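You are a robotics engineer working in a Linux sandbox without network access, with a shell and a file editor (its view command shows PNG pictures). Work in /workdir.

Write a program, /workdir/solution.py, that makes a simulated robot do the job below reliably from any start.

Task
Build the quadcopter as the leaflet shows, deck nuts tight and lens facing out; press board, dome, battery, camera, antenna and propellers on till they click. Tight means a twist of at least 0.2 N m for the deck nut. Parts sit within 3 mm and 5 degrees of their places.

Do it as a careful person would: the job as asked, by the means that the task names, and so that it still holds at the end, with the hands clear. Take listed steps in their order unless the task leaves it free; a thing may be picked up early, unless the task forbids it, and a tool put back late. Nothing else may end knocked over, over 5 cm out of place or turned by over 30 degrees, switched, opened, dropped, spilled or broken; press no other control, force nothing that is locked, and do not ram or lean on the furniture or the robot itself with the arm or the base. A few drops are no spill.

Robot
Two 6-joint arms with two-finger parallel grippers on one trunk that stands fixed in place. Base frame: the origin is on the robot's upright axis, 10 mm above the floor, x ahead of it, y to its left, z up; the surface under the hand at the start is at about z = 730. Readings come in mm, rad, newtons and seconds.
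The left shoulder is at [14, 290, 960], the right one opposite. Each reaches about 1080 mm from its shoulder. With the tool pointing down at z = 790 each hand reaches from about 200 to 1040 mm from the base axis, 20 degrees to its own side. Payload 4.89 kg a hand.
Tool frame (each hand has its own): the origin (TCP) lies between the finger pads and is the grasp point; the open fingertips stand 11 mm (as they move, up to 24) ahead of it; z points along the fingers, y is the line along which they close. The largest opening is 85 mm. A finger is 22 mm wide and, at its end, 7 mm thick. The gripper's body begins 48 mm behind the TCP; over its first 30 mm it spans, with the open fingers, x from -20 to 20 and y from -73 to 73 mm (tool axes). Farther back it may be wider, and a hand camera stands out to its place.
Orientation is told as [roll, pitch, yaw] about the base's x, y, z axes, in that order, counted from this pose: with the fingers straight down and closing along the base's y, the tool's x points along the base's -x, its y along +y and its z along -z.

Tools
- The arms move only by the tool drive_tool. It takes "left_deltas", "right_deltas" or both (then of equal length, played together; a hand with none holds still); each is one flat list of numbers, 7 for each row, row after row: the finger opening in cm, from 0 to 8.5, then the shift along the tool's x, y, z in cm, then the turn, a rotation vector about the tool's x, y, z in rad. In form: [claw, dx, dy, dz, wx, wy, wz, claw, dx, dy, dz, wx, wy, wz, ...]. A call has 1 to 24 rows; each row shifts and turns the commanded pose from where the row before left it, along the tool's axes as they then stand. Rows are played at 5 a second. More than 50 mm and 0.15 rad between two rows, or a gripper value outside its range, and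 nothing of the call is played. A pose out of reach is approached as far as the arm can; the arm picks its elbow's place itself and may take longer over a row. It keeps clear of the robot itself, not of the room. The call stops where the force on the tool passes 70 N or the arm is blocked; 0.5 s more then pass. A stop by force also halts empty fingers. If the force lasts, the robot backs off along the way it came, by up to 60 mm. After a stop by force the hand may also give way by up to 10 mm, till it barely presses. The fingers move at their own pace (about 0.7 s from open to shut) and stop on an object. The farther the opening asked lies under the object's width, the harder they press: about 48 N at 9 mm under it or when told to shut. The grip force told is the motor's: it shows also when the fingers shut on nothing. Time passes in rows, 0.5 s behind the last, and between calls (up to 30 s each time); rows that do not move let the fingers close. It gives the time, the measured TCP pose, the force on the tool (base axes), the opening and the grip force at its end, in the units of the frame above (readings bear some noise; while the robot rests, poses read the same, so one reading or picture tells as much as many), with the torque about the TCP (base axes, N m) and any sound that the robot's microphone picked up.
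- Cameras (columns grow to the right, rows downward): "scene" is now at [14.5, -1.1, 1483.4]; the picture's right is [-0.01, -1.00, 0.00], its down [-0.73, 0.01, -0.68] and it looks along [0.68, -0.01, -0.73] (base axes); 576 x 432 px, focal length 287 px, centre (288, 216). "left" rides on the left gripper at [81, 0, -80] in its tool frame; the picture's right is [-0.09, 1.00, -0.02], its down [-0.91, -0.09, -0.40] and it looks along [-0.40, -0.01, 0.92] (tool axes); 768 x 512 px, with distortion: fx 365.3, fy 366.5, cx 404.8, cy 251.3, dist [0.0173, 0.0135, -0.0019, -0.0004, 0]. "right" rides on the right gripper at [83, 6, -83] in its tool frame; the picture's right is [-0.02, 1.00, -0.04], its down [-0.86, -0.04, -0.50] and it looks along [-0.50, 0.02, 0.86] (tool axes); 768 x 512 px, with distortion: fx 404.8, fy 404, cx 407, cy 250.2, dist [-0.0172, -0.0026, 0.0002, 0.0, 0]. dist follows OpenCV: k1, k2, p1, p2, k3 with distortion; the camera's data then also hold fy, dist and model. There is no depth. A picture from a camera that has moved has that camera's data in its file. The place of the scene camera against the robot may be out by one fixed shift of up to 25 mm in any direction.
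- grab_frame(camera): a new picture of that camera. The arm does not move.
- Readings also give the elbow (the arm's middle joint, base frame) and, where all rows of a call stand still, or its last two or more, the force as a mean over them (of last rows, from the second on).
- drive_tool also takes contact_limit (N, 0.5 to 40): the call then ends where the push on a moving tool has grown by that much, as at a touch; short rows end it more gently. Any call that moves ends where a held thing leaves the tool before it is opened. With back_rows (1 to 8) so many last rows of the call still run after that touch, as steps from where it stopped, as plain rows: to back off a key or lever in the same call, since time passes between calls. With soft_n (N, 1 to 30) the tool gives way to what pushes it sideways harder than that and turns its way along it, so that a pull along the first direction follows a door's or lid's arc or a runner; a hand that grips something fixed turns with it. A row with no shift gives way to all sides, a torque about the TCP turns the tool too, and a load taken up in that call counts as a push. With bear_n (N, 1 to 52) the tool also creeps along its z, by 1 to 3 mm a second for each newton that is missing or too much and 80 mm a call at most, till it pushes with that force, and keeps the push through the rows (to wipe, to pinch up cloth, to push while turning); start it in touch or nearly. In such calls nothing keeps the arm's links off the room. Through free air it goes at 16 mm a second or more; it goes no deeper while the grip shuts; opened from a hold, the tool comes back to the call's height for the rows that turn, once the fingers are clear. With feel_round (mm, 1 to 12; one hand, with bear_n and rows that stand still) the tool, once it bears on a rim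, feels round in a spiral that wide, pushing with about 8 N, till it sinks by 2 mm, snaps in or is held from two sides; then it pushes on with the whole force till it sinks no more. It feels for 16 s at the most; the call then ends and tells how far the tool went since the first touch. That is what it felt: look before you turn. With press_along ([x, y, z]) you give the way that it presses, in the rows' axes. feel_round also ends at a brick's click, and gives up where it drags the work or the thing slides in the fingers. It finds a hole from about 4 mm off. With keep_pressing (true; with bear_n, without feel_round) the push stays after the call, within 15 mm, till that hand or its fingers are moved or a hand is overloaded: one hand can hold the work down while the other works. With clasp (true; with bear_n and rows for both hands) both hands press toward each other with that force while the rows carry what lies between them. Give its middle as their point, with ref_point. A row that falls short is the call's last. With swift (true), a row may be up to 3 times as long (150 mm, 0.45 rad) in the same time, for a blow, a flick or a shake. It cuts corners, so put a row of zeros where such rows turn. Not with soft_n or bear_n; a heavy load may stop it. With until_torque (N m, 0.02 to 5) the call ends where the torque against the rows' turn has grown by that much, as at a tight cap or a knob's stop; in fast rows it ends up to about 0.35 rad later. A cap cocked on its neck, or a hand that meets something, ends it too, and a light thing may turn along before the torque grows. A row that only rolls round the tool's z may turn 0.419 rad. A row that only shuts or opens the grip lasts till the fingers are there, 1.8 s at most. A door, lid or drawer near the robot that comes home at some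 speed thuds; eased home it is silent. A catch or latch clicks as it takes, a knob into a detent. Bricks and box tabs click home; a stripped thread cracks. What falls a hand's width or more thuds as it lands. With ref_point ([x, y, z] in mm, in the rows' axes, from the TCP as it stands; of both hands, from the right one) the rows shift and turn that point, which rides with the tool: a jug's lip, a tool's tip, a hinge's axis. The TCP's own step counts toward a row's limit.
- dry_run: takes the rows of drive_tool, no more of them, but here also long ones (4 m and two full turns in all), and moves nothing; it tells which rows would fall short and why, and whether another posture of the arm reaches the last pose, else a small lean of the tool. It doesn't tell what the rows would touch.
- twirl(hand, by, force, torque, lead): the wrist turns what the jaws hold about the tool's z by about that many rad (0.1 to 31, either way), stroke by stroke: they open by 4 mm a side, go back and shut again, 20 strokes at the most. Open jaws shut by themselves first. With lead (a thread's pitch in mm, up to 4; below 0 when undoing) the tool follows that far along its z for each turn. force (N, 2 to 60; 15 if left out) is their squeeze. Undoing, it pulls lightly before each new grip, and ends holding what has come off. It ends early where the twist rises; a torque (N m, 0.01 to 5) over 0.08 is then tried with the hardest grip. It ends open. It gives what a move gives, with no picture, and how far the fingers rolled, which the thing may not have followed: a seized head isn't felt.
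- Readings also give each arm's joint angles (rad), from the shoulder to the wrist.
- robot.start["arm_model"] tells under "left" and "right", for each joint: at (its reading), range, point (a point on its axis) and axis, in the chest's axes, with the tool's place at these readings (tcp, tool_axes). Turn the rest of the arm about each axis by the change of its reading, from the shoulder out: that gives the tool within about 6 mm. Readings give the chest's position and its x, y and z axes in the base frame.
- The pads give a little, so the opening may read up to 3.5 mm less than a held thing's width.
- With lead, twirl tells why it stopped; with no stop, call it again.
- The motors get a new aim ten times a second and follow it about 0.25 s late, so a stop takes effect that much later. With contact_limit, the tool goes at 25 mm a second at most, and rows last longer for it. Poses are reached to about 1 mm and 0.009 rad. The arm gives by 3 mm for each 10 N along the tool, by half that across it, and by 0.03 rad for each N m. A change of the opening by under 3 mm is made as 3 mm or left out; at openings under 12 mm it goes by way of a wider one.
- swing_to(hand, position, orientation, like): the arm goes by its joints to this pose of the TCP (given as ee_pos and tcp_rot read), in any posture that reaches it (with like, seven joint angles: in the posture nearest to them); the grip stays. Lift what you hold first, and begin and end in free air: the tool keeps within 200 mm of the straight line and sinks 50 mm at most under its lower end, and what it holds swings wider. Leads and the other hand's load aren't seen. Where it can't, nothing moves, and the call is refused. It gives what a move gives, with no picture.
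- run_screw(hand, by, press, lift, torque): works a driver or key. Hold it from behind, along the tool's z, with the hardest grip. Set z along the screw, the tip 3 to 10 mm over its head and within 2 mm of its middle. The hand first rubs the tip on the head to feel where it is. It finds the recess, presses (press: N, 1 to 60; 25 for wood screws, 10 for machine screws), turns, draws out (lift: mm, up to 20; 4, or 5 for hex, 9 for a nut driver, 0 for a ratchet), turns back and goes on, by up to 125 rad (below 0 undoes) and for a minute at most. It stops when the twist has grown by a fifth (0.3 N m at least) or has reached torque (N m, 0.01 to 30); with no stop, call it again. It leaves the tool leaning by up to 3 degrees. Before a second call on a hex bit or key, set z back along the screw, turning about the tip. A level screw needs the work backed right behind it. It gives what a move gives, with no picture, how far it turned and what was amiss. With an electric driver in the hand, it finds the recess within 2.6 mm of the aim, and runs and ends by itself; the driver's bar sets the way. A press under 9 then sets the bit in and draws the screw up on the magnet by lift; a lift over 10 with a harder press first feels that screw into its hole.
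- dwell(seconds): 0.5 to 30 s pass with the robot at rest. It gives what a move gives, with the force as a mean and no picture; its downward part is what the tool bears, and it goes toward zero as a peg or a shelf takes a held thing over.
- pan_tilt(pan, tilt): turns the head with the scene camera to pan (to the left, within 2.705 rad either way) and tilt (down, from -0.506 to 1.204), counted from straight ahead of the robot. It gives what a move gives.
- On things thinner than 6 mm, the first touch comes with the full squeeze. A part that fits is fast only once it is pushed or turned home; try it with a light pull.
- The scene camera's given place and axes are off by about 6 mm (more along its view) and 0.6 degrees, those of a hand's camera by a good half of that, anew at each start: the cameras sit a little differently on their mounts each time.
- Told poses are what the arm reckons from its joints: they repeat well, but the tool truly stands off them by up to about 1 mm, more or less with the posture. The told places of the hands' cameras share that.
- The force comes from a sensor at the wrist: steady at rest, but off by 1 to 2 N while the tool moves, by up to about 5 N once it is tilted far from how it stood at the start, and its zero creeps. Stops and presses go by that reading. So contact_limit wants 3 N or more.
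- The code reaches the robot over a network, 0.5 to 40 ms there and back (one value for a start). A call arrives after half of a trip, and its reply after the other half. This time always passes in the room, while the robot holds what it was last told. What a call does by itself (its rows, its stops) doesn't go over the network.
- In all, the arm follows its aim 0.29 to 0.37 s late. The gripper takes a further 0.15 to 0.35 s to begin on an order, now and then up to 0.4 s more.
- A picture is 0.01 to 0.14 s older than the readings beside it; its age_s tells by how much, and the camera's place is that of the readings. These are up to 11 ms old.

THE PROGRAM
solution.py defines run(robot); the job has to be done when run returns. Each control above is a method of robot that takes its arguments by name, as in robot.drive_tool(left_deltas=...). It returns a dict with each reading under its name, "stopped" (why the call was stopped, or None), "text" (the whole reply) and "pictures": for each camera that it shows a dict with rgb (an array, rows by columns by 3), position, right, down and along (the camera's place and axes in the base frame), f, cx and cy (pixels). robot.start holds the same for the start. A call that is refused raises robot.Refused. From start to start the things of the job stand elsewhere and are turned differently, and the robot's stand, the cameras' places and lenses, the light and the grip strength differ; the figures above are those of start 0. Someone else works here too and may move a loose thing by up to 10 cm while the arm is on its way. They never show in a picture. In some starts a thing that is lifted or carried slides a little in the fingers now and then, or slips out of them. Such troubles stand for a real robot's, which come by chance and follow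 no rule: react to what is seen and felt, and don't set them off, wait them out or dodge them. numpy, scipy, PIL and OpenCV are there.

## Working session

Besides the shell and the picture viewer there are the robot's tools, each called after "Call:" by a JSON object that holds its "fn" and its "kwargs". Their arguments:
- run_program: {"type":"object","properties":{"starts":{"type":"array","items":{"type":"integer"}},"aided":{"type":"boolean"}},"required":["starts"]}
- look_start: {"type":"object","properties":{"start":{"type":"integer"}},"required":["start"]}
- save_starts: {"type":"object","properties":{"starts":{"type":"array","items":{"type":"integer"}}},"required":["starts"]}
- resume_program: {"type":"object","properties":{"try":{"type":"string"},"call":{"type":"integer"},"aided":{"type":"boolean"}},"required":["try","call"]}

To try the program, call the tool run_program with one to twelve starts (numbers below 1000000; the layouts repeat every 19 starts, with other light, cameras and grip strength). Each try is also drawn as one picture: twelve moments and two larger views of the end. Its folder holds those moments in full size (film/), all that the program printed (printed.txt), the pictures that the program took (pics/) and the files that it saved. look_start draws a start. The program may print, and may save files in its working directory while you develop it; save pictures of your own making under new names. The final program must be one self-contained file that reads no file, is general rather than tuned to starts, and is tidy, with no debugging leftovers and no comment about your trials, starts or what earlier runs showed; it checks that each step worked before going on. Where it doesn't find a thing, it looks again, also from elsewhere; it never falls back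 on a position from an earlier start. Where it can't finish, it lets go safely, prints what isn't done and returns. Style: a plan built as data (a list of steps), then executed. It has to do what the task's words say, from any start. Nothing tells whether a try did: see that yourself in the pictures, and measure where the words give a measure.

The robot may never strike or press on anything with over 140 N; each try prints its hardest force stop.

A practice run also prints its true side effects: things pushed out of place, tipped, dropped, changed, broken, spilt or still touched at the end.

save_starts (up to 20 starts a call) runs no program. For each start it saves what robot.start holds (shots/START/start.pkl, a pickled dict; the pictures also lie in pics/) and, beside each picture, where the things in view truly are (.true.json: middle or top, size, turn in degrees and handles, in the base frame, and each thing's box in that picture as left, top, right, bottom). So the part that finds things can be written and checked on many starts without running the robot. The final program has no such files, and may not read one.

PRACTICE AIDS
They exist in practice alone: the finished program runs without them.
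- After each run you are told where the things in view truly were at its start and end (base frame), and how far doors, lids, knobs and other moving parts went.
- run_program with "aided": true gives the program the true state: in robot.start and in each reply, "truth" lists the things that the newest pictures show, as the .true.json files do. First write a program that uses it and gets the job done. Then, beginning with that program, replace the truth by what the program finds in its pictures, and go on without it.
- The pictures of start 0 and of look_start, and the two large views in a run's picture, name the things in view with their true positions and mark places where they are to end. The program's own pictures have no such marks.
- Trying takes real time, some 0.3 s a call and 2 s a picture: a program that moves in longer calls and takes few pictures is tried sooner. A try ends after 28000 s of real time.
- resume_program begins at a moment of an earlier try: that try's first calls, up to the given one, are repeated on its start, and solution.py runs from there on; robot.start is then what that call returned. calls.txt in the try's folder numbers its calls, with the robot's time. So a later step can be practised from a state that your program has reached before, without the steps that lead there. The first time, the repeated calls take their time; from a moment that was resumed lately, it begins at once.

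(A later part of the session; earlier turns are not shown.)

```bash
cd /workdir && cat src/c_view.py src/d_table.py
```

```text
# ----------------------------------------------------------------------------
# Pictures, and fitting shapes to their edges
# ----------------------------------------------------------------------------


def sample(image, pixels, mode=cv2.INTER_LINEAR):
    """The image's values at pixels of any array shape; zero outside it."""
    flat = np.asarray(pixels, np.float32).reshape(-1, 2)
    padded = np.resize(flat, (-(-len(flat) // 1024), 1024, 2))
    values = cv2.remap(image, padded, None, mode).reshape(-1, *image.shape[2:])
    return values[:len(flat)].reshape(pixels.shape[:-1] + image.shape[2:])


class View:
    """One picture with its camera's pose, and the bodies (shape, pose, swell) that block the sight."""

    def __init__(self, picture, correction=np.eye(4)):
        self.rgb = np.ascontiguousarray(picture["rgb"], np.float32)
        u, _, v = np.linalg.svd(np.column_stack([picture["right"], picture["down"], picture["along"]]))
        self.told = shift(*picture["position"])
        self.told[:3, :3] = u @ v
        self.pose = self.told @ correction
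        self.focal = np.array([picture["f"], picture.get("fy", picture["f"])])
        self.centre = np.array([picture["cx"], picture["cy"]])
        self.lens = np.asarray(picture.get("dist", np.zeros(5)), float)
        self.blockers = []
        self.fields = {}

    @property
    def eye(self):
        return self.pose[:3, 3]

    def project(self, points, camera=None):
        local = apply(inverse(self.pose if camera is None else camera), points)
        depth = np.maximum(local[..., 2], 1.0)
        x, y = np.clip(local[..., 0] / depth, -1.6, 1.6), np.clip(local[..., 1] / depth, -1.2, 1.2)
        k1, k2, p1, p2, k3 = self.lens
        r2 = x * x + y * y
        radial = 1 + r2 * (k1 + r2 * (k2 + r2 * k3))
        bent = (x * radial + 2 * p1 * x * y + p2 * (r2 + 2 * x * x), y * radial + p1 * (r2 + 2 * y * y) + 2 * p2 * x * y)
        return np.stack(bent, -1) * self.focal + self.centre

    def rays(self, pixels):
        straight = cv2.undistortPoints(((pixels - self.centre) / self.focal)[:, None], np.eye(3), self.lens)[:, 0]
        return np.c_[straight, np.ones(len(straight))] @ self.pose[:3, :3].T

    def sees(self, points, others=(), border=4):
        """Which points are inside the picture and not behind a blocker or one of the other bodies."""
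        pixels = self.project(points)
        seen = ((pixels > border) & (pixels < np.array(self.rgb.shape[1::-1]) - 1 - border)).all(-1)
        for shape, pose, swell in [*self.blockers, *others]:
            if seen.any():
                back = inverse(pose)
                seen[seen] = ~shape.hides(apply(back, points[seen]), apply(back, self.eye), swell)
        return seen

    def open_sight(self):
        """For every fourth pixel, 1 where no blocker is in the way."""
        rows, columns = self.rgb.shape[:2]
        pixels = np.stack(np.meshgrid(np.arange(0, columns, 4), np.arange(0, rows, 4)), -1)
        far = self.eye + 1000 * self.rays(pixels.reshape(-1, 2))
        return self.sees(far).reshape(pixels.shape[:2]).astype(np.float32)

    def edges_of(self, shape, pose, others=()):
        index = shape.seen_edges(apply(inverse(pose), self.eye))
        return index[self.sees(apply(pose, shape.points[index]), others)]

    def trace(self, shape, pose, index):
        """Pixels of a shape's edge points, and the edges' normals in the picture."""
        pixels = self.project(apply(pose, shape.points[index]))
        along = unit(self.project(apply(pose, shape.points[index] + 0.1 * shape.tangents[index])) - pixels)
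        return pixels, np.c_[-along[:, 1], along[:, 0]]

    def edge_field(self, blur):
        """Cosine and sine of twice the edge normal's angle, scaled by the edge's (saturating) strength."""
        if blur not in self.fields:
            if blur:
                self.fields[blur] = cv2.GaussianBlur(self.edge_field(0), (0, 0), blur)
            else:
                smooth = cv2.GaussianBlur(self.rgb, (0, 0), 0.6)
                gx, gy = (cv2.Scharr(smooth, -1, dx, 1 - dx, scale=1 / 32) for dx in (1, 0))
                xx, xy, yy = (gx * gx).mean(2), (gx * gy).mean(2), (gy * gy).mean(2)
                strength = xx + yy
                level = 0.5 * (strength + cv2.dilate(strength, np.ones((3, 3)))) + 25
                self.fields[0] = np.dstack([xx - yy, 2 * xy]) / level[..., None]
        return self.fields[blur]

    def agreement(self, pixels, normals, blur=0):
        """From -1 to 1: how well the picture's edges run along the given ones."""
        values = sample(self.edge_field(blur), pixels)
        return values[..., 0] * (normals[:, 0] ** 2 - normals[:, 1] ** 2) + values[..., 1] * 2 * normals.prod(1)

    def nearest_edges(self, pixels, normals, reach):
        """For each pixel, the offset along its normal to the likeliest edge, and a confidence from 0 to 1."""
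        steps = np.arange(-reach - 1.5, reach + 1.75, 0.5)
        along = np.c_[normals[:, 1], -normals[:, 0]]
        grid = pixels[:, None] + normals[:, None] * steps[:, None]
        profile = sum(sample(self.rgb, grid + side * along[:, None], cv2.INTER_CUBIC) for side in (-1, 0, 1)) / 3
        slope = np.sqrt(((profile[:, 3:] - profile[:, :-3]) ** 2).mean(2)) / 1.5
        places = steps[1:-4] + 0.75
        before, peak, after = slope[:, :-2], slope[:, 1:-1], slope[:, 2:]
        merit = np.where((peak >= before) & (peak > after), np.sqrt(peak) * np.exp(-(places / reach) ** 2), 0)
        best = np.arange(len(pixels)), merit.argmax(1)
        bend = np.minimum(before[best] + after[best] - 2 * peak[best], -1e-6)
        offset = places[best[1]] + 0.25 * np.clip((before[best] - after[best]) / bend, -1, 1)
        return offset, (merit[best] > 0) * peak[best] ** 2 / (peak[best] ** 2 + 64)


@dataclass
class Match:
    """Edge points of a shape, and the lines in one picture on which they should lie."""
    view: View
    index: np.ndarray
    points: np.ndarray
    targets: np.ndarray
    normals: np.ndarray
    weights: np.ndarray

    @classmethod
    def find(cls, view, shape, pose, reach, others=()):
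        index = view.edges_of(shape, pose, others)
        if len(index) < 6:
            return None
        pixels, normals = view.trace(shape, pose, index)
        offset, confidence = view.nearest_edges(pixels, normals, reach)
        targets = pixels + offset[:, None] * normals
        return cls(view, index, shape.points[index], targets, normals, confidence * shape.weights[index])

    def misses(self, points, camera=None):
        return ((self.view.project(points, camera) - self.targets) * self.normals).sum(1)


def gauss_newton(misses, weights, guess, spread, slack):
    """Minimise the misses (pixels), toning down those over the slack, with a prior of the given spread about zero."""
    for _ in range(3):
        miss = misses(guess)
        rates = np.column_stack([(misses(guess + 1e-4 * step) - miss) / 1e-4 for step in np.eye(len(guess))])
        trust = weights ** 2 / (1 + (miss / slack) ** 2)
        guess = guess - np.linalg.solve((rates.T * trust) @ rates + np.diag(spread ** -2.0), (rates.T * trust) @ miss + guess / spread ** 2)
    return guess


def about(pivot, six):
    """The motion that shifts along and turns about the pivot's axes."""
    return pivot @ nudge(six) @ inverse(pivot)


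def pivot_of(shape, pose, axes=None):
    pivot = np.eye(4) if axes is None else axes.copy()
    pivot[:3, 3] = apply(pose, shape.middle)
    return pivot


def align(views, shape, pose, span, step, swing=0.0, others=(), axes=None):
    """Search a grid of shifts along the axes' x and y, and turns about their z, for the best edge agreement."""
    pivot = pivot_of(shape, pose, axes)
    offsets = np.arange(-np.ceil(span / step), np.ceil(span / step) + 1) * step
    grid = np.stack(np.meshgrid(offsets, offsets), -1).reshape(-1, 2).astype(np.float32)
    turns = int(np.ceil(swing * shape.radius / step / 1.5))
    seen = [(view, view.edges_of(shape, pose, others)) for view in views]
    seen = [(view, index[::1 + len(index) // 300]) for view, index in seen if len(index) > 5]
    best = -np.inf, pose
    for angle in np.linspace(-swing, swing, 2 * turns + 1) if seen else ():
        turned = about(pivot, [0, 0, 0, 0, 0, angle]) @ pose
        total = 0
        for view, index in seen:
            pixels, normals = view.trace(shape, turned, index)
            points = apply(turned, shape.points[index])
            rates = np.stack([view.project(points + pivot[:3, k]) - pixels for k in (0, 1)]).astype(np.float32)
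            moved = pixels.astype(np.float32) + np.tensordot(grid, rates, 1)
            blur = int(np.clip(round(0.45 * step * float(norm(rates).mean())), 0, 3))
            total = total + view.agreement(moved, normals, blur).sum(1)
        if total.max() > best[0]:
            best = total.max(), about(pivot, [*grid[total.argmax()], 0, 0, 0, angle]) @ pose
    return best[1]


def refine(views, bodies, spread, reaches=(3, 2, 1.5), others=(), axes=None, prior=None):
    """Move rigidly joined bodies (shape, pose) onto the pictures' edges and give the first one's pose.
    The spread is the uncertainty of the prior pose, along and about the axes."""
    shape, pose = bodies[0]
    prior = pose if prior is None else prior
    pivot = pivot_of(shape, prior, axes)
    start = inverse(pivot) @ pose @ inverse(prior) @ pivot
    six = np.r_[start[:3, 3], rotvec(start)]
    bodies = [(body, prior @ inverse(pose) @ place) for body, place in bodies]
    spread = np.asarray(spread, float)
    for reach in reaches:
        moved = [(body, about(pivot, six) @ place, -0.1) for body, place in bodies]
        matches = [(Match.find(view, body, moved[k][1], reach, [*others, *moved[:k], *moved[k + 1:]]), place)
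                   for view in views for k, (body, place) in enumerate(bodies)]
        matches = [(match, apply(place, match.points)) for match, place in matches if match]
        if not matches:
            break

        def misses(trial):
            motion = about(pivot, trial)
            return np.concatenate([match.misses(apply(motion, points)) for match, points in matches])

        six = gauss_newton(misses, np.concatenate([match.weights for match, _ in matches]), six, spread, reach / 3)
    return about(pivot, six) @ prior


def edge_score(views, shape, pose, others=()):
    """Mean agreement of the shape's visible edges with the pictures; zero if too little of it is in sight."""
    values = []
    for view in views:
        index = view.edges_of(shape, pose, others)
        if len(index) > 12:
            values.append(view.agreement(*view.trace(shape, pose, index)))
    return float(np.concatenate(values).mean()) if values else 0.0


# ----------------------------------------------------------------------------
# The table top as a grid of cells
# ----------------------------------------------------------------------------

CELL = 2.0
GRID = np.stack(np.meshgrid(np.arange(260, 1020, CELL), np.arange(-780, 780, CELL), indexing="ij"), -1)


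def disc(radius):
    return cv2.getStructuringElement(cv2.MORPH_ELLIPSE, (2 * round(radius / CELL) + 1,) * 2)


def morph(mask, operation, radius):
    return cv2.morphologyEx(mask.astype(np.uint8), operation, disc(radius)) > 0


def cells(points):
    """Column and row in the grid."""
    return ((np.asarray(points)[..., :2] - GRID[0, 0]) / CELL)[..., ::-1]


def paint(layer, points, value=1):
    """Fill the convex outline of the points."""
    cv2.fillConvexPoly(layer, cv2.convexHull(np.int32(cells(points).round())), value)
    return layer


def patches(mask, least, most=np.inf):
    """The places of the cells of each connected patch whose area lies between the bounds."""
    _, labels, stats, _ = cv2.connectedComponentsWithStats(mask.astype(np.uint8), connectivity=4)
    areas = stats[:, cv2.CC_STAT_AREA] * CELL ** 2
    return [labels == k for k in np.flatnonzero((areas > least) & (areas < most)) if k]


class Sheet:
    """A picture laid flat on the table, its colours balanced against the grey of the mat."""

    def __init__(self, view, z):
        self.view, self.z = view, z
        points = np.dstack([GRID, np.full(GRID.shape[:2], z)])
        pixels = view.project(points)
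        steep = norm(GRID - view.eye[:2]) < 1.6 * (view.eye[2] - z)
        self.seen = steep & (sample(view.open_sight(), pixels / 4) > 0.99)
        rgb = sample(cv2.GaussianBlur(view.rgb, (0, 0), 0.9), pixels) + 4
        greyish = self.seen & (rgb.min(2) > np.maximum(50, 0.75 * rgb.max(2)))
        rgb /= np.median(rgb[greyish], axis=0) if greyish.any() else 128
        self.hue, self.saturation, self.light = cv2.split(cv2.cvtColor(rgb, cv2.COLOR_RGB2HSV))
        level = np.log(rgb.mean(2))
        slope = np.hypot(*(cv2.Sobel(level, -1, dx, 1 - dx, scale=1 / 8) for dx in (1, 0)))
        self.marked = self.seen & ((self.saturation > 0.09) | (slope > 0.06))
        plain = patches(morph(self.seen & ~self.marked, cv2.MORPH_OPEN, 6), 0)
        self.bare = max(plain, key=np.sum, default=np.zeros_like(self.seen))

    def tinted(self, hue, width, saturation):
        return self.seen & (np.abs((self.hue - hue + 180) % 360 - 180) < width) & (self.saturation > saturation) & (self.light > 0.3)

    def place(self, patch, height):
        """Where the middle of a patch lies if it shows something at that height."""
        eye = self.view.eye
        return eye[:2] + (GRID[patch].mean(0) - eye[:2]) * (1 - height / (eye[2] - self.z))
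```

```bash
cd /workdir && cat src/e_find.py src/f_hand.py
```

```text
# ----------------------------------------------------------------------------
# Finding the frame in uncalibrated pictures, and calibrating a camera on it
# ----------------------------------------------------------------------------

LEVEL = (8, 8, 0.3, 0.002, 0.002, 0.2)  # spreads for something that rests level at a known height


def long_axis(patch):
    axis = np.linalg.eigh(np.cov(GRID[patch].T))[1][:, 1]
    return float(np.arctan2(axis[1], axis[0]))


def levelled(pose, z=None):
    return shift(*pose[:2, 3], pose[2, 3] if z is None else z) @ turn(z=heading(pose))


@cache
def sized_frame(scale):
    return Shape(*frame_solids(), scale)


def size_up(view, pose, span, swing):
    """The frame's edge score, scale and pose as they appear in one picture."""
    def fit(scale, near, *search):
        place = align([view], sized_frame(scale), near, *search)
        return edge_score([view], sized_frame(scale), place), scale, place

    _, scale, pose = best(fit(scale, pose, span, 2.5, swing) for scale in np.arange(84, 110, 3) / 100)
    _, scale, pose = best(fit(round(scale + step / 100, 2), pose, 3, 0.75, 0.03) for step in range(-3, 4))
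    pose = refine([view], [(sized_frame(scale), pose)], (3, 3, 3, 0.01, 0.01, 0.05))
    return edge_score([view], sized_frame(scale), pose), scale, pose


def best(fits):
    return max(fits, key=lambda fit: fit[0], default=None)


def in_sight(views, shape, pose, share=0.9):
    """The views that show most of a body, the nearest first."""
    points = apply(pose, shape.points[::1 + len(shape.points) // 60])
    return sorted((view for view in views if view.sees(points).mean() >= share), key=lambda view: norm(view.eye - points.mean(0)))


def spot_frame(views, z):
    """The frame's rough pose, or None: it is a long grey thing with bare mat around it."""
    sheets = [Sheet(view, z) for view in views]
    seen = np.maximum(sum(sheet.seen for sheet in sheets), 1).astype(np.float32)
    bare = [morph(sheet.bare, cv2.MORPH_OPEN, 14) for sheet in sheets]
    grey = sum(sheet.seen & ~free & (sheet.saturation < 0.25) for sheet, free in zip(sheets, bare)) / seen
    bare = sum(bare) / seen
    offsets = GRID[:131, :131] - GRID[65, 65]
    angles, likeness = np.arange(18) * np.pi / 18, []
    for angle in angles:
        along, across = np.moveaxis(np.abs(offsets @ turn(z=angle)[:2, :2]), 2, 0)
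        outside = np.maximum(along - 90, across - 33)
        zones = (grey, outside < 0), (bare, (outside > 10) & (outside < 30))
        likeness.append(sum(cv2.filter2D(layer, -1, zone / zone.sum()) for layer, zone in zones))
    likeness = np.array(likeness)
    for _ in range(5):
        k, row, column = np.unravel_index(likeness.argmax(), likeness.shape)
        likeness[:, norm(GRID - GRID[row, column]) < 30] = 0
        middle = shift(*GRID[row, column], z) @ turn(z=angles[k])
        found = best(size_up(view, middle @ turn(z=angle) @ shift(11), 28, 0.2)
                     for view in in_sight(views, sized_frame(1.0), middle, 0.75)[:3] for angle in (0, np.pi))
        dbg("frame fit", found and found[0])  #DBG
        if found and found[0] > 0.3:
            return levelled(found[2])
    return None


def calibrate(views, pose):
    """From one camera's pictures of the frame: the correction of the camera's told pose, the frame's pose,
    the kit's scale and the worst picture's edge score."""
    _, scales, placed = zip(*(size_up(view, pose, 25, 0.06) for view in views))
    shapes = [sized_frame(scale) for scale in scales]
    spread = np.array([4, 4, 4, 0.01, 0.01, 0.01, 20, 20, 20, 0.0005, 0.0005, 0.2, 0.1])
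    guess = np.zeros(13)
    for reach, slack in ((2, 20), (4, 1.5), (3, 1), (2, 0.6), (2, 0.6), (1.5, 0.5)):
        matches = [Match.find(view, shape, place, reach) for view, shape, place in zip(views, shapes, placed)]
        if not all(matches):
            return np.eye(4), pose, 1.0, 0.0

        def misses(trial):
            moved, correction = pose @ nudge(trial[6:12]), nudge(trial)
            return np.concatenate([match.misses(apply(moved, match.points * (1 + trial[12]) / scale), match.view.told @ correction)
                                   for match, scale in zip(matches, scales)])

        guess = gauss_newton(misses, 0.3 * np.concatenate([match.weights for match in matches]), guess, spread, slack)
        scale, place = 1 + guess[12], pose @ nudge(guess[6:12])
        scales, shapes, placed = zip(*[(scale, Shape(*frame_solids(), scale), place)] * len(views))
        for view in views:
            view.pose = view.told @ nudge(guess)
    return nudge(guess), place, scale, min(edge_score([view], shapes[0], place) for view in views)


# ----------------------------------------------------------------------------
# What lies where
# ----------------------------------------------------------------------------

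CLUTTER_HEIGHT, BOX_HEIGHT, WALL_HEIGHT = 42.0, 90.0, 280.0
SURE, FAIR = 0.43, 0.3  # edge scores


def spread_of(kind, pose):
    """How far a part's pose may be off its guess; arms and the plate may lean on other things."""
    leans = kind in ARMS or (kind is PLATE and tilt(pose) > 0.03)
    return (3, 3, 2, 0.05, 0.05, 0.1) if leans else (3, 3, 0.2, 0.002, 0.002, 0.1)


@dataclass(eq=False)
class Part:
    kind: Kind
    shape: Shape
    pose: np.ndarray
    score: float = 1.0

    @property
    def middle(self):
        return apply(self.pose, self.shape.middle)

    def body(self, swell=0.5):
        return self.shape, self.pose, swell


class Table:
    """The mat, the things on it that are not of the kit, and the kit's parts."""

    def __init__(self, z, scale):
        self.z, self.scale = z, scale
        self.shapes = {kind: Shape(*kind.solids, scale) for kind in KINDS}
        self.parts = []
        self.mat = np.zeros(GRID.shape[:2], bool)
        self.wall = np.zeros_like(self.mat)
        self.clutter = np.zeros(self.mat.shape, np.float32)

    def rested(self, kind, pose):
        """The pose, raised or lowered till the part touches the table."""
        return shift(z=self.z - apply(pose, self.shapes[kind].corners)[:, 2].min()) @ pose

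    def covered(self, sheet, margin, parts=None):
        """The cells that parts, by default all known ones, hide in a picture."""
        layer, eye = np.zeros(self.mat.shape, np.uint8), sheet.view.eye
        for part in self.parts if parts is None else parts:
            for solid in part.shape.solids:
                corners = apply(part.pose, solid)
                behind = eye + (corners - eye) * (eye[2] - self.z) / np.maximum(eye[2] - corners[:, 2:], 10)
                paint(layer, np.vstack([corners, behind]) if margin else behind)
        return morph(layer, cv2.MORPH_DILATE, margin)

    def outline(self, sheets):
        """Find the mat's extent, and the wall of leaflet stands behind it."""
        seen = sum(sheet.seen for sheet in sheets)
        bare = morph(sum(sheet.bare for sheet in sheets) > 0.5 * seen, cv2.MORPH_CLOSE, 4)
        free = morph(bare | (sum(self.covered(sheet, 14) & sheet.seen for sheet in sheets) > 0.4 * seen), cv2.MORPH_OPEN, 20)
        behind = ~np.maximum.accumulate(free[::-1], axis=0)[::-1] & (GRID[..., 0] > 760)
        self.mat = paint(np.zeros(self.mat.shape, np.uint8), GRID[morph(bare, cv2.MORPH_OPEN, 20)]) > 0
        self.wall = morph(behind & (self.mat[GRID[:, 0, 0] > 760].any(0) | (seen == 0)), cv2.MORPH_CLOSE, 50)

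    def chart(self, sheets):
        """Mark what is neither bare mat nor a known part."""
        bare = sum(sheet.bare for sheet in sheets)
        unknown = [sheet.marked & ~self.covered(sheet, 8) for sheet in sheets]
        purple = sum(sheet.tinted(*PURPLE) & marked for sheet, marked in zip(sheets, unknown))
        things = morph(morph((sum(unknown) > bare) & self.mat, cv2.MORPH_OPEN, 3), cv2.MORPH_CLOSE, 6)
        heights = np.where(morph(purple > bare, cv2.MORPH_OPEN, 6), BOX_HEIGHT, CLUTTER_HEIGHT) * things
        self.clutter = np.where(bare + sum(unknown) > 0, heights, self.clutter).astype(np.float32)

    def seeds(self, kind, sheet):
        """Places in a picture where an unknown thing has about the colour and size of this kind."""
        area = kind.patch[3]
        if kind.tint:
            mask = morph(morph(sheet.tinted(*kind.tint), cv2.MORPH_CLOSE, 6) & ~self.covered(sheet, 2), cv2.MORPH_OPEN, 2)
        else:
            mask = sheet.seen & self.mat & ~morph(sheet.bare, cv2.MORPH_OPEN, 10) & ~self.covered(sheet, 4)
            mask = morph(mask & ~morph(sheet.saturation > 0.2, cv2.MORPH_DILATE, 2), cv2.MORPH_OPEN, 0.2 * area ** 0.5)
        places = [sheet.place(patch, kind.patch[2]) for patch in patches(mask, 0.3 * area, 2.6 * area)]
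        near = morph(self.mat, cv2.MORPH_DILATE, 6).astype(np.float32)
        return [place for place in places if sample(near, cells(place)[None])[0] > 0.5]

    def guesses(self, kind, place, rests):
        """Poses in which the kind's patch lies at a place, each with the range of turns that it stands for."""
        for rest in rests:
            folds = kind.folds if abs(rest[2, 2]) > 0.9 else 1
            count = max(1, 12 // folds) if folds else 1
            for k in range(count):
                pose = shift(*place) @ turn(z=k * np.pi / 6) @ rest @ shift(*-self.scale * np.array(kind.patch[:3]))
                yield self.rested(kind, pose), np.pi / 12 * (folds > 0)

    def likeness(self, part, sheets, others=()):
        """The part's edge score, lessened where its outline lacks its colour or lies over bare mat."""
        outlines = [self.covered(sheet, 0, [part]) & sheet.seen for sheet in sheets]
        size = max(1, sum(outline.sum() for outline in outlines))
        bare = sum((morph(sheet.bare, cv2.MORPH_OPEN, 14) & outline).sum() for sheet, outline in zip(sheets, outlines))
        tints = [sheet.tinted(*part.kind.tint) if part.kind.tint else sheet.saturation < 0.2 for sheet in sheets]
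        tinted = sum((tint & outline).sum() for tint, outline in zip(tints, outlines))
        wanted = 0.06 if part.kind in ARMS else 0.4
        edges = edge_score([sheet.view for sheet in sheets], part.shape, part.pose, others)
        return float(edges * min(1.0, tinted / size / wanted) - max(0.0, bare / size - 0.15))

    def identify(self, kind, place, sheets, rests):
        """The part of this kind that fits the pictures best near a place."""
        shape, others = self.shapes[kind], [part.body() for part in self.parts if norm(part.middle[:2] - place) < 160]
        around = np.vstack([ring(share * shape.radius, self.z + 10, place, 8) for share in (0.3, 0.9, 1.5)])
        sheets = sorted(sheets, key=lambda sheet: norm(sheet.view.eye - around[0]) * (4 - 3 * sheet.view.sees(around).mean()))[:3]
        views = [sheet.view for sheet in sheets]
        poses = [align(views[:2], shape, pose, 12, 2, swing) for pose, swing in self.guesses(kind, place, rests)]
        fits = []
        for pose in sorted(poses, key=lambda pose: -edge_score(views, shape, pose))[:3]:
            part = Part(kind, shape, refine(views, [(shape, align(views, shape, pose, 2, 0.7, 0.04))], spread_of(kind, pose), others=others))
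            fits.append(replace(part, score=self.likeness(part, sheets, others)))
        return max(fits, key=lambda part: part.score)

    def missing(self, kind):
        return kind.count - sum(part.kind is kind for part in self.parts)

    def admit(self, part):
        if self.missing(part.kind) and all(norm(part.middle - other.middle) > 14 for other in self.parts):
            self.parts.append(part)

    def spot(self, kinds, sheets, fallen=False):
        """Add the missing parts of these kinds that the pictures show: sure fits at once, then the fair ones."""
        fair = []
        for kind in filter(self.missing, kinds):
            seeds = [place for sheet in sheets for place in self.seeds(kind, sheet)]
            for _ in range(12):
                if not seeds or not self.missing(kind):
                    break
                near = max((norm(seeds - place) < 9 for place in seeds), key=np.sum)
                part = self.identify(kind, np.array(seeds)[near].mean(0), sheets, kind.falls if fallen else kind.rests)
                CANDS.append(part)  #DBG
                seeds = list(np.array(seeds)[~near])
                if part.score > (0.37 if kind is FRAME else SURE):
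                    self.admit(part)
                elif part.score > FAIR:
                    fair.append(part)
        for part in sorted(fair, key=lambda part: -part.score):
            self.admit(part)


# ----------------------------------------------------------------------------
# The hands
# ----------------------------------------------------------------------------

DOWN = np.diag([-1.0, 1.0, -1.0, 1.0])
WIDE = 85.0
GIVE = np.array([0.17, 0.17, 0.38])  # mm per newton, along the tool's axes


class Setback(Exception):
    """Something did not go as planned; the step is tried afresh."""


def fingertip(opening):
    """How far the fingertips stand ahead of the TCP."""
    return float(np.interp(opening, [0, 20, 30, 40, 50, 60, 70, 85], [23.6, 23.6, 23.1, 22.1, 20.7, 18.7, 16.1, 10.8]))


def gripper_solids(opening):
    tip, half = fingertip(opening), opening / 2
    solids = [lathe([(38, -190), (38, -90)], sides=12), np.vstack([oblong(16, 42, -90), oblong(16, 42, -70), oblong(16, 22, -48)])]
    for sign in SIGNS:
        solids.append(block(11, 3.3, tip - 38, tip, (0, sign * (half + 3.3))))
        solids.append(block(9, 3.2, tip - 42, tip - 6.5, (0, sign * (half + 9.8))))
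        link = [(half, tip - 38), (half + 13, tip - 39), (half + 29, tip - 44), (half + 31, tip - 55),
                (62 + 0.2 * half, -62 - 0.6 * half), (8, -70)]
        solids.append(np.array([(x, sign * y, z) for x in (-18, 18) for y, z in link]))
    return solids


class Chain:
    """An arm's kinematics."""

    def __init__(self, model, chest):
        self.used = np.flatnonzero(norm(np.array(model["axis"])) > 0.5)
        self.at, self.limits = np.array(model["at"])[self.used], np.array(model["range"])[self.used]
        self.points = apply(chest, np.array(model["point"])[self.used])
        self.axes = unit(np.array(model["axis"])[self.used] @ chest[:3, :3].T)
        self.tool = chest @ shift(*model["tcp"]) @ turn(*rotvec(np.array(model["tool_axes"]).T))

    def forward(self, joints):
        motion, points, axes = np.eye(4), [], []
        for point, axis, angle in zip(self.points, self.axes, joints - self.at):
            points.append(apply(motion, point))
            axes.append(motion[:3, :3] @ axis)
            step = turn(*axis * angle)
            step[:3, 3] = point - step[:3, :3] @ point
            motion = motion @ step
        return motion @ self.tool, np.array(points), np.array(axes)

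    def solve(self, pose):
        """Joint angles for a tool pose in the posture that the arm works in, or None if that is out of easy reach."""
        joints = self.at.copy()
        for _ in range(30):
            tool, points, axes = self.forward(joints)
            error = np.r_[(pose[:3, 3] - tool[:3, 3]) / 400, np.cross(tool[:3, 2], pose[:3, 2])]
            if norm(error) < 1e-3:
                break
            rates = np.c_[np.cross(axes, tool[:3, 3] - points) / 400, axes].T
            step = rates.T @ np.linalg.solve(rates @ rates.T + 1e-3 * np.eye(6), error)
            joints += step * min(1.0, 0.5 / np.abs(step).max())
        else:
            return None
        joints[-1] = wrap(joints[-1] + heading(inverse(tool) @ pose) * np.sign(axes[-1] @ tool[:3, 2]))
        inside = ((joints > self.limits[:, 0] + 0.1) & (joints < self.limits[:, 1] - 0.1)).all()
        return joints if inside and np.sin(joints[2]) > 0.3 and np.sin(joints[4]) > 0.4 else None


class Hand:
    """One arm with its gripper and camera."""

    def __init__(self, robot, side):
        self.robot, self.side, self.reply = robot, side, robot.start
        self.chain = Chain(robot.start["arm_model"][side], shift(*robot.start["chest position"]))
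        self.aim = self.pose
        self.opening = WIDE
        self.correction = np.eye(4)
        self.mounts = [inverse(self.pose) @ View(robot.start["pictures"][side]).told]
        self.heard = ""

    def reading(self, name):
        return np.array(self.reply[f"{self.side}_{name}"], float)

    @property
    def pose(self):
        angles = Rotation.from_euler("xyz", self.reading("tcp_rot")).as_rotvec()
        return shift(*self.reading("ee_pos")) @ turn(*angles) @ DOWN

    @property
    def width(self):
        return float(self.reading("grip_width"))

    @property
    def force(self):
        return self.reading("ft_force")

    @property
    def mount(self):
        """The camera's told pose in the tool's axes."""
        mean = np.mean(self.mounts[:12], axis=0)
        return shift(*mean[:3, 3]) @ turn(*rotvec(mean))

    @property
    def camera(self):
        """The camera's calibrated pose in the tool's axes."""
        return self.mount @ self.correction

    def take(self, reply):
        self.reply = reply
        self.heard += " ".join(line for line in reply["text"].lower().splitlines() if "sound" in line or "heard" in line)
        dbg_reply(self, reply)  #DBG
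        return reply["stopped"]

    def drive(self, poses, opening=None, rest=0, **options):
        """Play tool poses, one for each row, and some rows of rest. Gives the reason if the move was stopped."""
        if opening is not None:
            self.opening = float(np.clip(opening, 0, WIDE))
        poses = list(poses) or [self.aim]
        poses += poses[-1:] * rest
        stopped = None
        for chunk in np.array_split(poses, -(-len(poses) // 24)):
            rows = []
            for pose in chunk:
                step = inverse(self.aim) @ pose
                rows += [self.opening / 10, *step[:3, 3] / 10, *rotvec(step)]
                self.aim = pose
            stopped = self.take(self.robot.drive_tool(**{f"{self.side}_deltas": [float(x) for x in rows]}, **options))
            if stopped:
                break
        if stopped or "bear_n" in options or "soft_n" in options:
            self.resync()
        elif norm(self.force) < 5:
            distance, angle = apart(self.aim, self.pose)
            miss = inverse(self.aim) @ self.pose
            self.aim = self.aim @ shift(*miss[:3, 3] * (1 if distance > 1.5 else 0.3)) @ turn(*rotvec(miss) * (1 if angle > 0.012 else 0.3))
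        return stopped

    def resync(self):
        """Take the commanded pose from the readings, allowing for how far the arm gives."""
        push = -self.pose[:3, :3].T @ self.force
        self.aim = self.pose @ shift(*GIVE * push * (norm(push) > 4))

    def line(self, pose, speed=200.0, **options):
        """Move straight to a tool pose, at a speed in mm a second."""
        start = self.aim
        spin = rotvec(inverse(start) @ pose)
        way = pose[:3, 3] - start[:3, 3]
        rows = int(max(1, np.ceil(max(norm(way) * 5 / speed, norm(spin) / 0.14))))
        return self.drive([shift(*way * t) @ start @ turn(*spin * t) for t in np.arange(1, rows + 1) / rows], **options)

    def rise(self, height, **options):
        return self.line(shift(z=height) @ self.aim, **options)

    def grip(self, opening):
        self.drive([], opening, rest=3)

    def route(self, pose, height):
        """Tool poses that go up to a height, across with the joints' own turn, and down to a pose."""
        goal = self.chain.solve(pose)
        if goal is None:
            raise Setback("a pose is out of reach")
        now = self.reading("joint angles")[self.chain.used]
        first, last = (shift(z=max(0.0, height - end[2, 3])) @ end for end in (self.aim, pose))
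        misses = [rotvec(inverse(self.chain.forward(joints)[0]) @ end) for joints, end in ((now, first), (goal, last))]
        fine = [shift(z=z) @ self.aim for z in np.arange(0, first[2, 3] - self.aim[2, 3], 3.0)]
        for t in np.linspace(0, 1, int(3 + max(apart(first, last)[0] / 4, np.abs(goal - now).sum() / 0.02))):
            between = self.chain.forward(now + t * (goal - now))[0] @ turn(*(1 - t) * misses[0] + t * misses[1])
            between[:3, 3] = (1 - t) * first[:3, 3] + t * last[:3, 3]
            fine.append(between)
        fine += [shift(z=z) @ pose for z in np.arange(0, last[2, 3] - pose[2, 3], 3.0)[::-1]]
        rows = [self.aim]
        for here, ahead in zip(fine, fine[1:]):
            distance, angle = apart(rows[-1], ahead)
            if distance > 45 or angle > 0.145 or abs(ahead[2, 3] - rows[-1][2, 3]) > 25:
                rows.append(here)
        return rows[1:] + [pose]

    def look(self):
        view = View(self.robot.grab_frame(camera=self.side)["pictures"][self.side], self.correction)
        self.mounts.append(inverse(self.pose) @ view.told)
        view.tool = view.told @ inverse(self.mount)
        view.blockers = [(Shape(gripper_solids(self.width), pitch=50), view.tool, 1.0)]
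        dbg_view(self, view)  #DBG
        return view
```

```bash
cd /workdir && cat dev/dbg.py dev/load.py dev/t1.py dev/t2.py dev/p1.py dev/p2.py
```

```text
import pickle as _pk, time as _tm
_C=[0];CANDS=[]
_LOG=open('log.txt','w')
def dbg(*a):
    with np.printoptions(suppress=True,precision=2,linewidth=250):
        print(f'[{_C[0]}]',*[round(float(x),3) if isinstance(x,(float,np.floating)) else x for x in a],flush=True,file=_LOG)
def dbg_reply(h,r):
    _C[0]+=1
    ex={k:v for k,v in r.items() if k in ('heard','fingers rolled','strokes') or (k not in h.robot.start and 'allow' not in k and 'mean force' not in k and k!='truth' and not k.startswith('stopped in'))}
    dbg('    .',h.side[0],r['clock'],h.reading('ee_pos'),'F',h.force,'Tz',h.reading('torque')[2],'w',h.width,r[h.side+'_grasp_force'],(r['stopped'] or '').split(': ',1)[-1][:70],ex or '')
def dbg_view(h,v):
    _C[0]+=1;v.n=_C[0]
    _pk.dump(dict(png=cv2.imencode('.png',v.rgb.astype(np.uint8))[1],told=v.told,pose=v.pose,focal=v.focal,centre=v.centre,lens=v.lens,tool=v.tool,width=h.width,side=h.side),open(f'v{_C[0]:04d}.pkl','wb'))
def P6(T): return np.r_[T[:3,3],np.degrees(rotvec(T))]
import os
os.environ['OMP_NUM_THREADS']='1';os.environ['OPENBLAS_NUM_THREADS']='1'
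import glob,time
for _f in sorted(glob.glob('/workdir/src/*.py')): exec(compile(open(_f).read(),_f,'exec'))
exec(open('/workdir/dev/tools.py').read())
def dbg(*a): print(*[round(float(x),3) if isinstance(x,(float,np.floating)) else x for x in a])
def P6(T): return np.r_[T[:3,3],np.degrees(rotvec(T))]
def loadv(f):
    d=pickle.load(open(f,'rb'));v=View.__new__(View)
    v.rgb=cv2.imdecode(d['png'],1).astype(np.float32)
    for k in ('told','pose','focal','centre','lens','tool','side','width'): setattr(v,k,d[k])
    v.fields={};v.blockers=[(Shape(gripper_solids(v.width),pitch=50),v.tool,1.0)];v.n=int(f[-8:-4]);return v
def loadrun(d):
    log,seen=pickle.load(open(d+'/log.pkl','rb'));V={}
    for k,n in log: V.setdefault(k,[]).append(loadv(f'{d}/v{n:04d}.pkl'))
    T={}
    for t in seen: T[(t['name'],*t['centre'])]=t
    return V,list(T.values())
def save(n,im): cv2.imwrite(f'/workdir/v/{n}.png',im)
def bgr(v): return np.ascontiguousarray(v.rgb[...,::-1]).astype(np.uint8)

def run(robot):
    S=0.981;ZT=730.6;d=np.radians
    mk=lambda f,*a:Shape(*f(*a),scale=S)
    SH=dict(frame=mk(frame_solids),arm=mk(arm_solids),plate=mk(plate_solids),nut=mk(nut_solids),board=mk(board_solids),dome=mk(dome_solids),batt=mk(battery_solids),cam=mk(camera_solids),ant=mk(antenna_solids),yp=mk(propeller_solids,-1),rp=mk(propeller_solids,1))
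    L=Hand(robot,'left');h=Hand(robot,'right')
    h.correction=nudge([-1.27,-7.62,0.89,2.99e-3,-4.79e-3,3.14e-3])
    def go(h,p,**k): h.drive(h.route(p,ZT+110),rest=1,**k)
    go(L,shift(300,600,950)@DOWN)
    def G(x,tz,w,yaw): return shift(x*S,0,tz*S+fingertip(w*S))@turn(z=yaw)@DOWN
    def pick(n,pose,g,w):
        sh=SH[n];sp=[5,5,.5,.004,.004,.2] if n!='arm' else [5,5,1,.05,.05,.2]
        T=pose@g;c=apply(pose,sh.middle);Tl=turn(z=heading(T@DOWN))@DOWN
        Tl[:3,3]=c+[0,0,185]-Tl[:3,:3]@h.camera[:3,3]+Tl[:3,0]*15
        while h.chain.solve(Tl) is None: Tl[:2,3]-=15*unit(Tl[:2,3]-[60,-420])
        go(h,Tl,opening=w*S+12);A=h.look()
        p=align([A],sh,pose,4,1,.05);p=refine([A],[(sh,p)],sp,prior=pose);dbg(n,'A',P6(p),edge_score([A],sh,p))
        go(h,p@g@shift(z=-25));B=h.look()
        p=refine([A,B],[(sh,p)],sp,prior=pose);dbg(n,'AB',P6(p),edge_score([B],sh,p))
        h.line(p@g,contact_limit=5);h.grip(0);C=h.look()
        p=refine([C],[(sh,p)],[1,2,.1,.004,.004,.1],axes=C.tool);held=inverse(C.tool)@p
        dbg(n,'C',P6(p),edge_score([C],sh,p),'inhand',P6(g@held))
        h.rise(25,speed=60)
        return held
    def lmove(a,b,yaw,tz,w,dyaw=0):
        T=lambda p,y:shift(*p,ZT+tz+fingertip(w))@turn(z=d(y))@DOWN
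        go(L,T(a,yaw),opening=w+14);L.grip(0);go(L,T(b,yaw+dyaw));L.grip(w+14)
    lmove((847.3,103.3),(600,50),-34,2,27);lmove((650.3,261.8),(700,120),0,4,20)
    lmove((692,376),(690,180),64,9,16,-64)
    go(L,shift(300,600,950)@DOWN)
    fr=shift(854.9,-78.9,ZT)@turn(z=d(-7.55))
    g=G(-8,3,70,0);held=pick('frame',fr,g,70)
    fr=shift(800,-70,ZT)@turn(z=d(-7.55))
    fr=shift(832,-112,ZT)@turn(z=d(-12))
    go(h,shift(z=8)@fr@inverse(held));h.line(shift(z=-2)@fr@inverse(held),contact_limit=4);h.grip(80);h.rise(30)
    built=[(SH['frame'],np.eye(4))]
    def mount(n,pose,g,w,seat,lead,press=0,nut=False):
        nonlocal fr
        dbg('=====',n)
        seat=seat.copy();seat[:3,3]*=S;sh=SH[n]
        gs=[g,g@turn(z=np.pi)]
        g=min(gs,key=lambda g:max(9 if q is None else abs(q[-1]) for q in (h.chain.solve(pose@g),h.chain.solve(fr@seat@g))))
        held=pick(n,pose,g,w)
        go(h,shift(z=lead+14)@fr@seat@inverse(held));V=h.look()
        oth=[(sh,V.tool@held,1.0)]
        f2=align([V],SH['frame'],fr,4,1,.03,others=oth+[(s,fr@p,0) for s,p in built[1:]])
        fr=refine([V],[(s,f2@p) for s,p in built],[5,5,.5,.002,.002,.1],others=oth,prior=shift(fr[0,3],fr[1,3],ZT)@turn(z=heading(fr)))
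        p=refine([V],[(sh,V.tool@held)],[1,1,.1,.004,.004,.1],axes=V.tool);h2=inverse(V.tool)@p
        dbg('frame',P6(fr),edge_score([V],SH['frame'],fr,oth),'held change',P6(inverse(held)@h2),edge_score([V],sh,p));held=h2
        T=fr@seat@inverse(held)
        gap=lambda:P6(inverse(fr@seat)@h.pose@held)
        h.line(shift(z=lead+2)@T,speed=40,rest=1);dbg('above',gap())
        h.line(shift(z=-2)@T,speed=8,contact_limit=4,rest=1);dbg('gap',gap())
        if nut:
            h.drive([],rest=5,bear_n=4);dbg('gap',gap())
            r=robot.twirl(hand='right',by=31,force=20,torque=0.3,lead=0.8);h.take(r);h.resync();dbg('gap',gap())
            h.opening=h.width
        elif press:
            for f in (10,20,30,40,50):
                h.heard='';h.drive([],rest=7,bear_n=f);dbg('press',f,gap(),h.heard)
                if 'click' in h.heard:break
            h.line(h.pose,speed=60)
        h.grip(w*S+8);h.line(h.aim@shift(z=-45),speed=100,rest=1);V=h.look()
        f2=align([V],SH['frame'],fr,4,1,.2 if nut else .03,others=[(s,fr@p,0) for s,p in built[1:]])
        fr=refine([V],[(s,f2@p) for s,p in built],[5,5,.5,.002,.002,.1],others=[(sh,f2@seat,1)])
        p=refine([V],[(sh,fr@seat)],[.3,.3,3,.05,.05,.1]);dbg('AFTER',n,P6(fr),P6(inverse(fr@seat)@p),edge_score([V],sh,p))
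        built.append((sh,seat))
    def armp(x,y,a): return shift(x,y,ZT)@turn(z=d(a))@shift(-36.7,0,2.1)@turn(y=d(-8.9))
    flat=lambda x,y,a:shift(x,y,ZT)@turn(z=d(a))
    aseat=lambda a:turn(z=d(a))@shift(30.5,0,14)
    mount('arm',armp(770,58,-91),G(48,1,16,0),16,aseat(135),7.5)
    mount('arm',armp(676,31,-19),G(48,1,16,0),16,aseat(45),7.5)
    mount('arm',armp(690,180,0),G(48,1,16,0),16,aseat(-45),7.5)
    mount('cam',flat(782,-212.4,169.5),G(0,7,20,0),20,shift(68,0,14),4.8,press=1)
    mount('arm',armp(547,11,92),G(48,1,16,0),16,aseat(-135),7.5)
    mount('plate',flat(676,-112,-45.6),G(0,.8,56,0),56,shift(0,0,22),10.5)
    mount('board',flat(600,50,-34),G(0,1.5,28,0),28,shift(0,0,31),6,press=1)
    mount('dome',flat(572,-195,0),G(0,4,50,0),50,shift(0,0,27),5,press=1)
    mount('batt',flat(741,-334,108),G(0,7,56,-np.pi/2),56,shift(-69,0,14)@turn(z=np.pi/2),4.8,press=1)
    mount('yp',flat(680.8,-250.4,-25),G(0,1.5,16,0),16,turn(z=d(45))@shift(-110,0,38.2),7.8,press=1)
    mount('nut',flat(700,120,0),G(0,5,20,0),20,shift(-39,0,27),5.5,nut=True)

SIGHT = np.array([-np.sin(0.28), 0.0, np.cos(0.28)])
def viewpoint(h,target,distance,yaw,pitch=0.0,roll=0.0):
    pose=turn(z=yaw)@DOWN@turn(roll,pitch,0)
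    pose[:3,3]=target-pose[:3,:3]@(h.camera[:3,3]+distance*SIGHT)
    return pose
def run(robot):
    H={s:Hand(robot,s) for s in ('left','right')};sg=dict(left=1,right=-1)
    tr=robot.start['truth'];tr=tr['things'] if isinstance(tr,dict) else tr
    _pk.dump(robot.start,open('start.pkl','wb'))
    seen=list(tr)
    def go(h,p,z=1010): h.drive(h.route(p,z),rest=1)
    def park(h): go(h,shift(330,560*sg[h.side],1020)@DOWN)
    real=robot.grab_frame
    class R:
        def __getattr__(s,k): return getattr(robot,k)
        def grab_frame(s,**k):
            r=real(**k);t=r.get('truth',[]);seen.extend(t['things'] if isinstance(t,dict) else t);return r
    for h in H.values(): h.robot=R()
    log=[]
    park(H['left'])
    for s in ('right','left'):
        h=H[s]
        for x,y in ((700,420),(700,150),(690,-120),(480,-60),(480,220),(480,500)):
            go(h,shift(x,y*sg[s],1020)@DOWN);log.append(('survey',h.look().n))
        if s=='right':
            go(h,shift(600,-250,1020)@DOWN@turn(y=-0.5));log.append(('leaf',h.look().n))
        park(h)
    f=[t for t in seen if 'frame' in t['name']][-1];c=np.array(f['centre'])
    for s in ('right','left'):
        h=H[s];n=0
        for yaw,pitch,roll in ((-1.5,0,0),(-0.7,-0.4,0),(0,0.25,0),(0.7,-0.4,0),(1.5,0,0)):
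            p=viewpoint(h,c,220,yaw,pitch,roll)
            for k in range(30):
                if h.chain.solve(p) is not None and p[0,3]<760: break
                p=shift(-12,12*sg[s] if h.chain.solve(p) is None else 0,12)@p
            if h.chain.solve(p) is None: continue
            go(h,p,1000);log.append(('cal',h.look().n))
        park(h)
    _pk.dump((log,seen),open('log.pkl','wb'))
    print('\n'*60)
exec(open('/workdir/dev/load.py').read())
C={}
for d in sorted(glob.glob('runs/010*')):
    V,T=loadrun(d);t0=time.time()
    f=[t for t in T if 'frame' in t['name']][0]
    sc=0;pose=spot_frame(V['survey'],738)
    if pose is None: continue
    print(d,f['centre'],f['yaw']-90,f['size'][1]/186,f['foot_top_z'][0],'|',P6(pose),sc,time.time()-t0)
    for side in ('right','left'):
        t0=time.time()
        vs=[v for v in V['cal']+V['survey'] if v.side==side and v.sees(apply(pose,sized_frame(1.0).corners)).mean()>.9]
        c,p,s,sco=calibrate(vs,pose);C[d,side]=c,p,s
        sh=Shape(*frame_solids(),s)
        res=[P6(inverse(p)@refine([v],[(sh,p)],LEVEL))[:2] for v in vs]
        dbg('  ',side,P6(c),P6(p@shift(-11*s)),s,sco,np.abs(res).max(),time.time()-t0)
pickle.dump(C,open('dev/C.pkl','wb'))
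exec(open('/workdir/dev/load.py').read())
C=pickle.load(open('dev/C.pkl','rb'));ims=[];S={}
def truth_of(p,T):
    w=p.kind.name.split()
    c=[t for t in T if all(x in t['name'] for x in w) and 'rest' not in t['name']]
    return min([norm(np.array(t['centre'][:2])-p.middle[:2]) for t in c],default=99)
def draw(tb):
    im=np.zeros(GRID.shape[:2]+(3,),np.uint8);im[tb.mat]=90;im[tb.wall]=(0,0,120);im[tb.clutter>0]=(0,160,255);im[tb.clutter>50]=(255,0,160)
    for p in tb.parts:
        for s in p.shape.solids: paint(im,apply(p.pose,s),(0,255,0))
    return im
for d in sorted(glob.glob('runs/010*')):
    V,T=loadrun(d);t0=time.time();CANDS=[]
    for v in V['survey']: v.pose=v.told@C[d,v.side][0]
    _,fr,sc=C[d,'right'];tb=Table(fr[2,3],sc)
    sheets=[Sheet(v,tb.z) for v in V['survey']];tb.outline(sheets)
    tb.spot(KINDS,sheets);tb.outline(sheets)
    tb.chart(sheets);ims.append(draw(tb))
    print(d,len(tb.parts),round(time.time()-t0),len(CANDS),[(p.kind.name,round(p.score,2),p.middle[:2].round()) for p in tb.parts if truth_of(p,T)>2.5])
    for k in KINDS:
        a=S.setdefault(k.name,([],[]))
        a[0].extend(round(p.score,2) for p in tb.parts if p.kind is k and truth_of(p,T)<2.5)
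        a[1].extend(round(p.score,2) for p in CANDS if p.kind is k and truth_of(p,T)>6 and all(norm(p.middle-q.middle)>6 or q.kind is not k for q in tb.parts))
for k,(a,b) in S.items(): print(k,sorted(a)[:6],'false',sorted(b)[::-1][:5])
save('m1',mont(ims,2))
```

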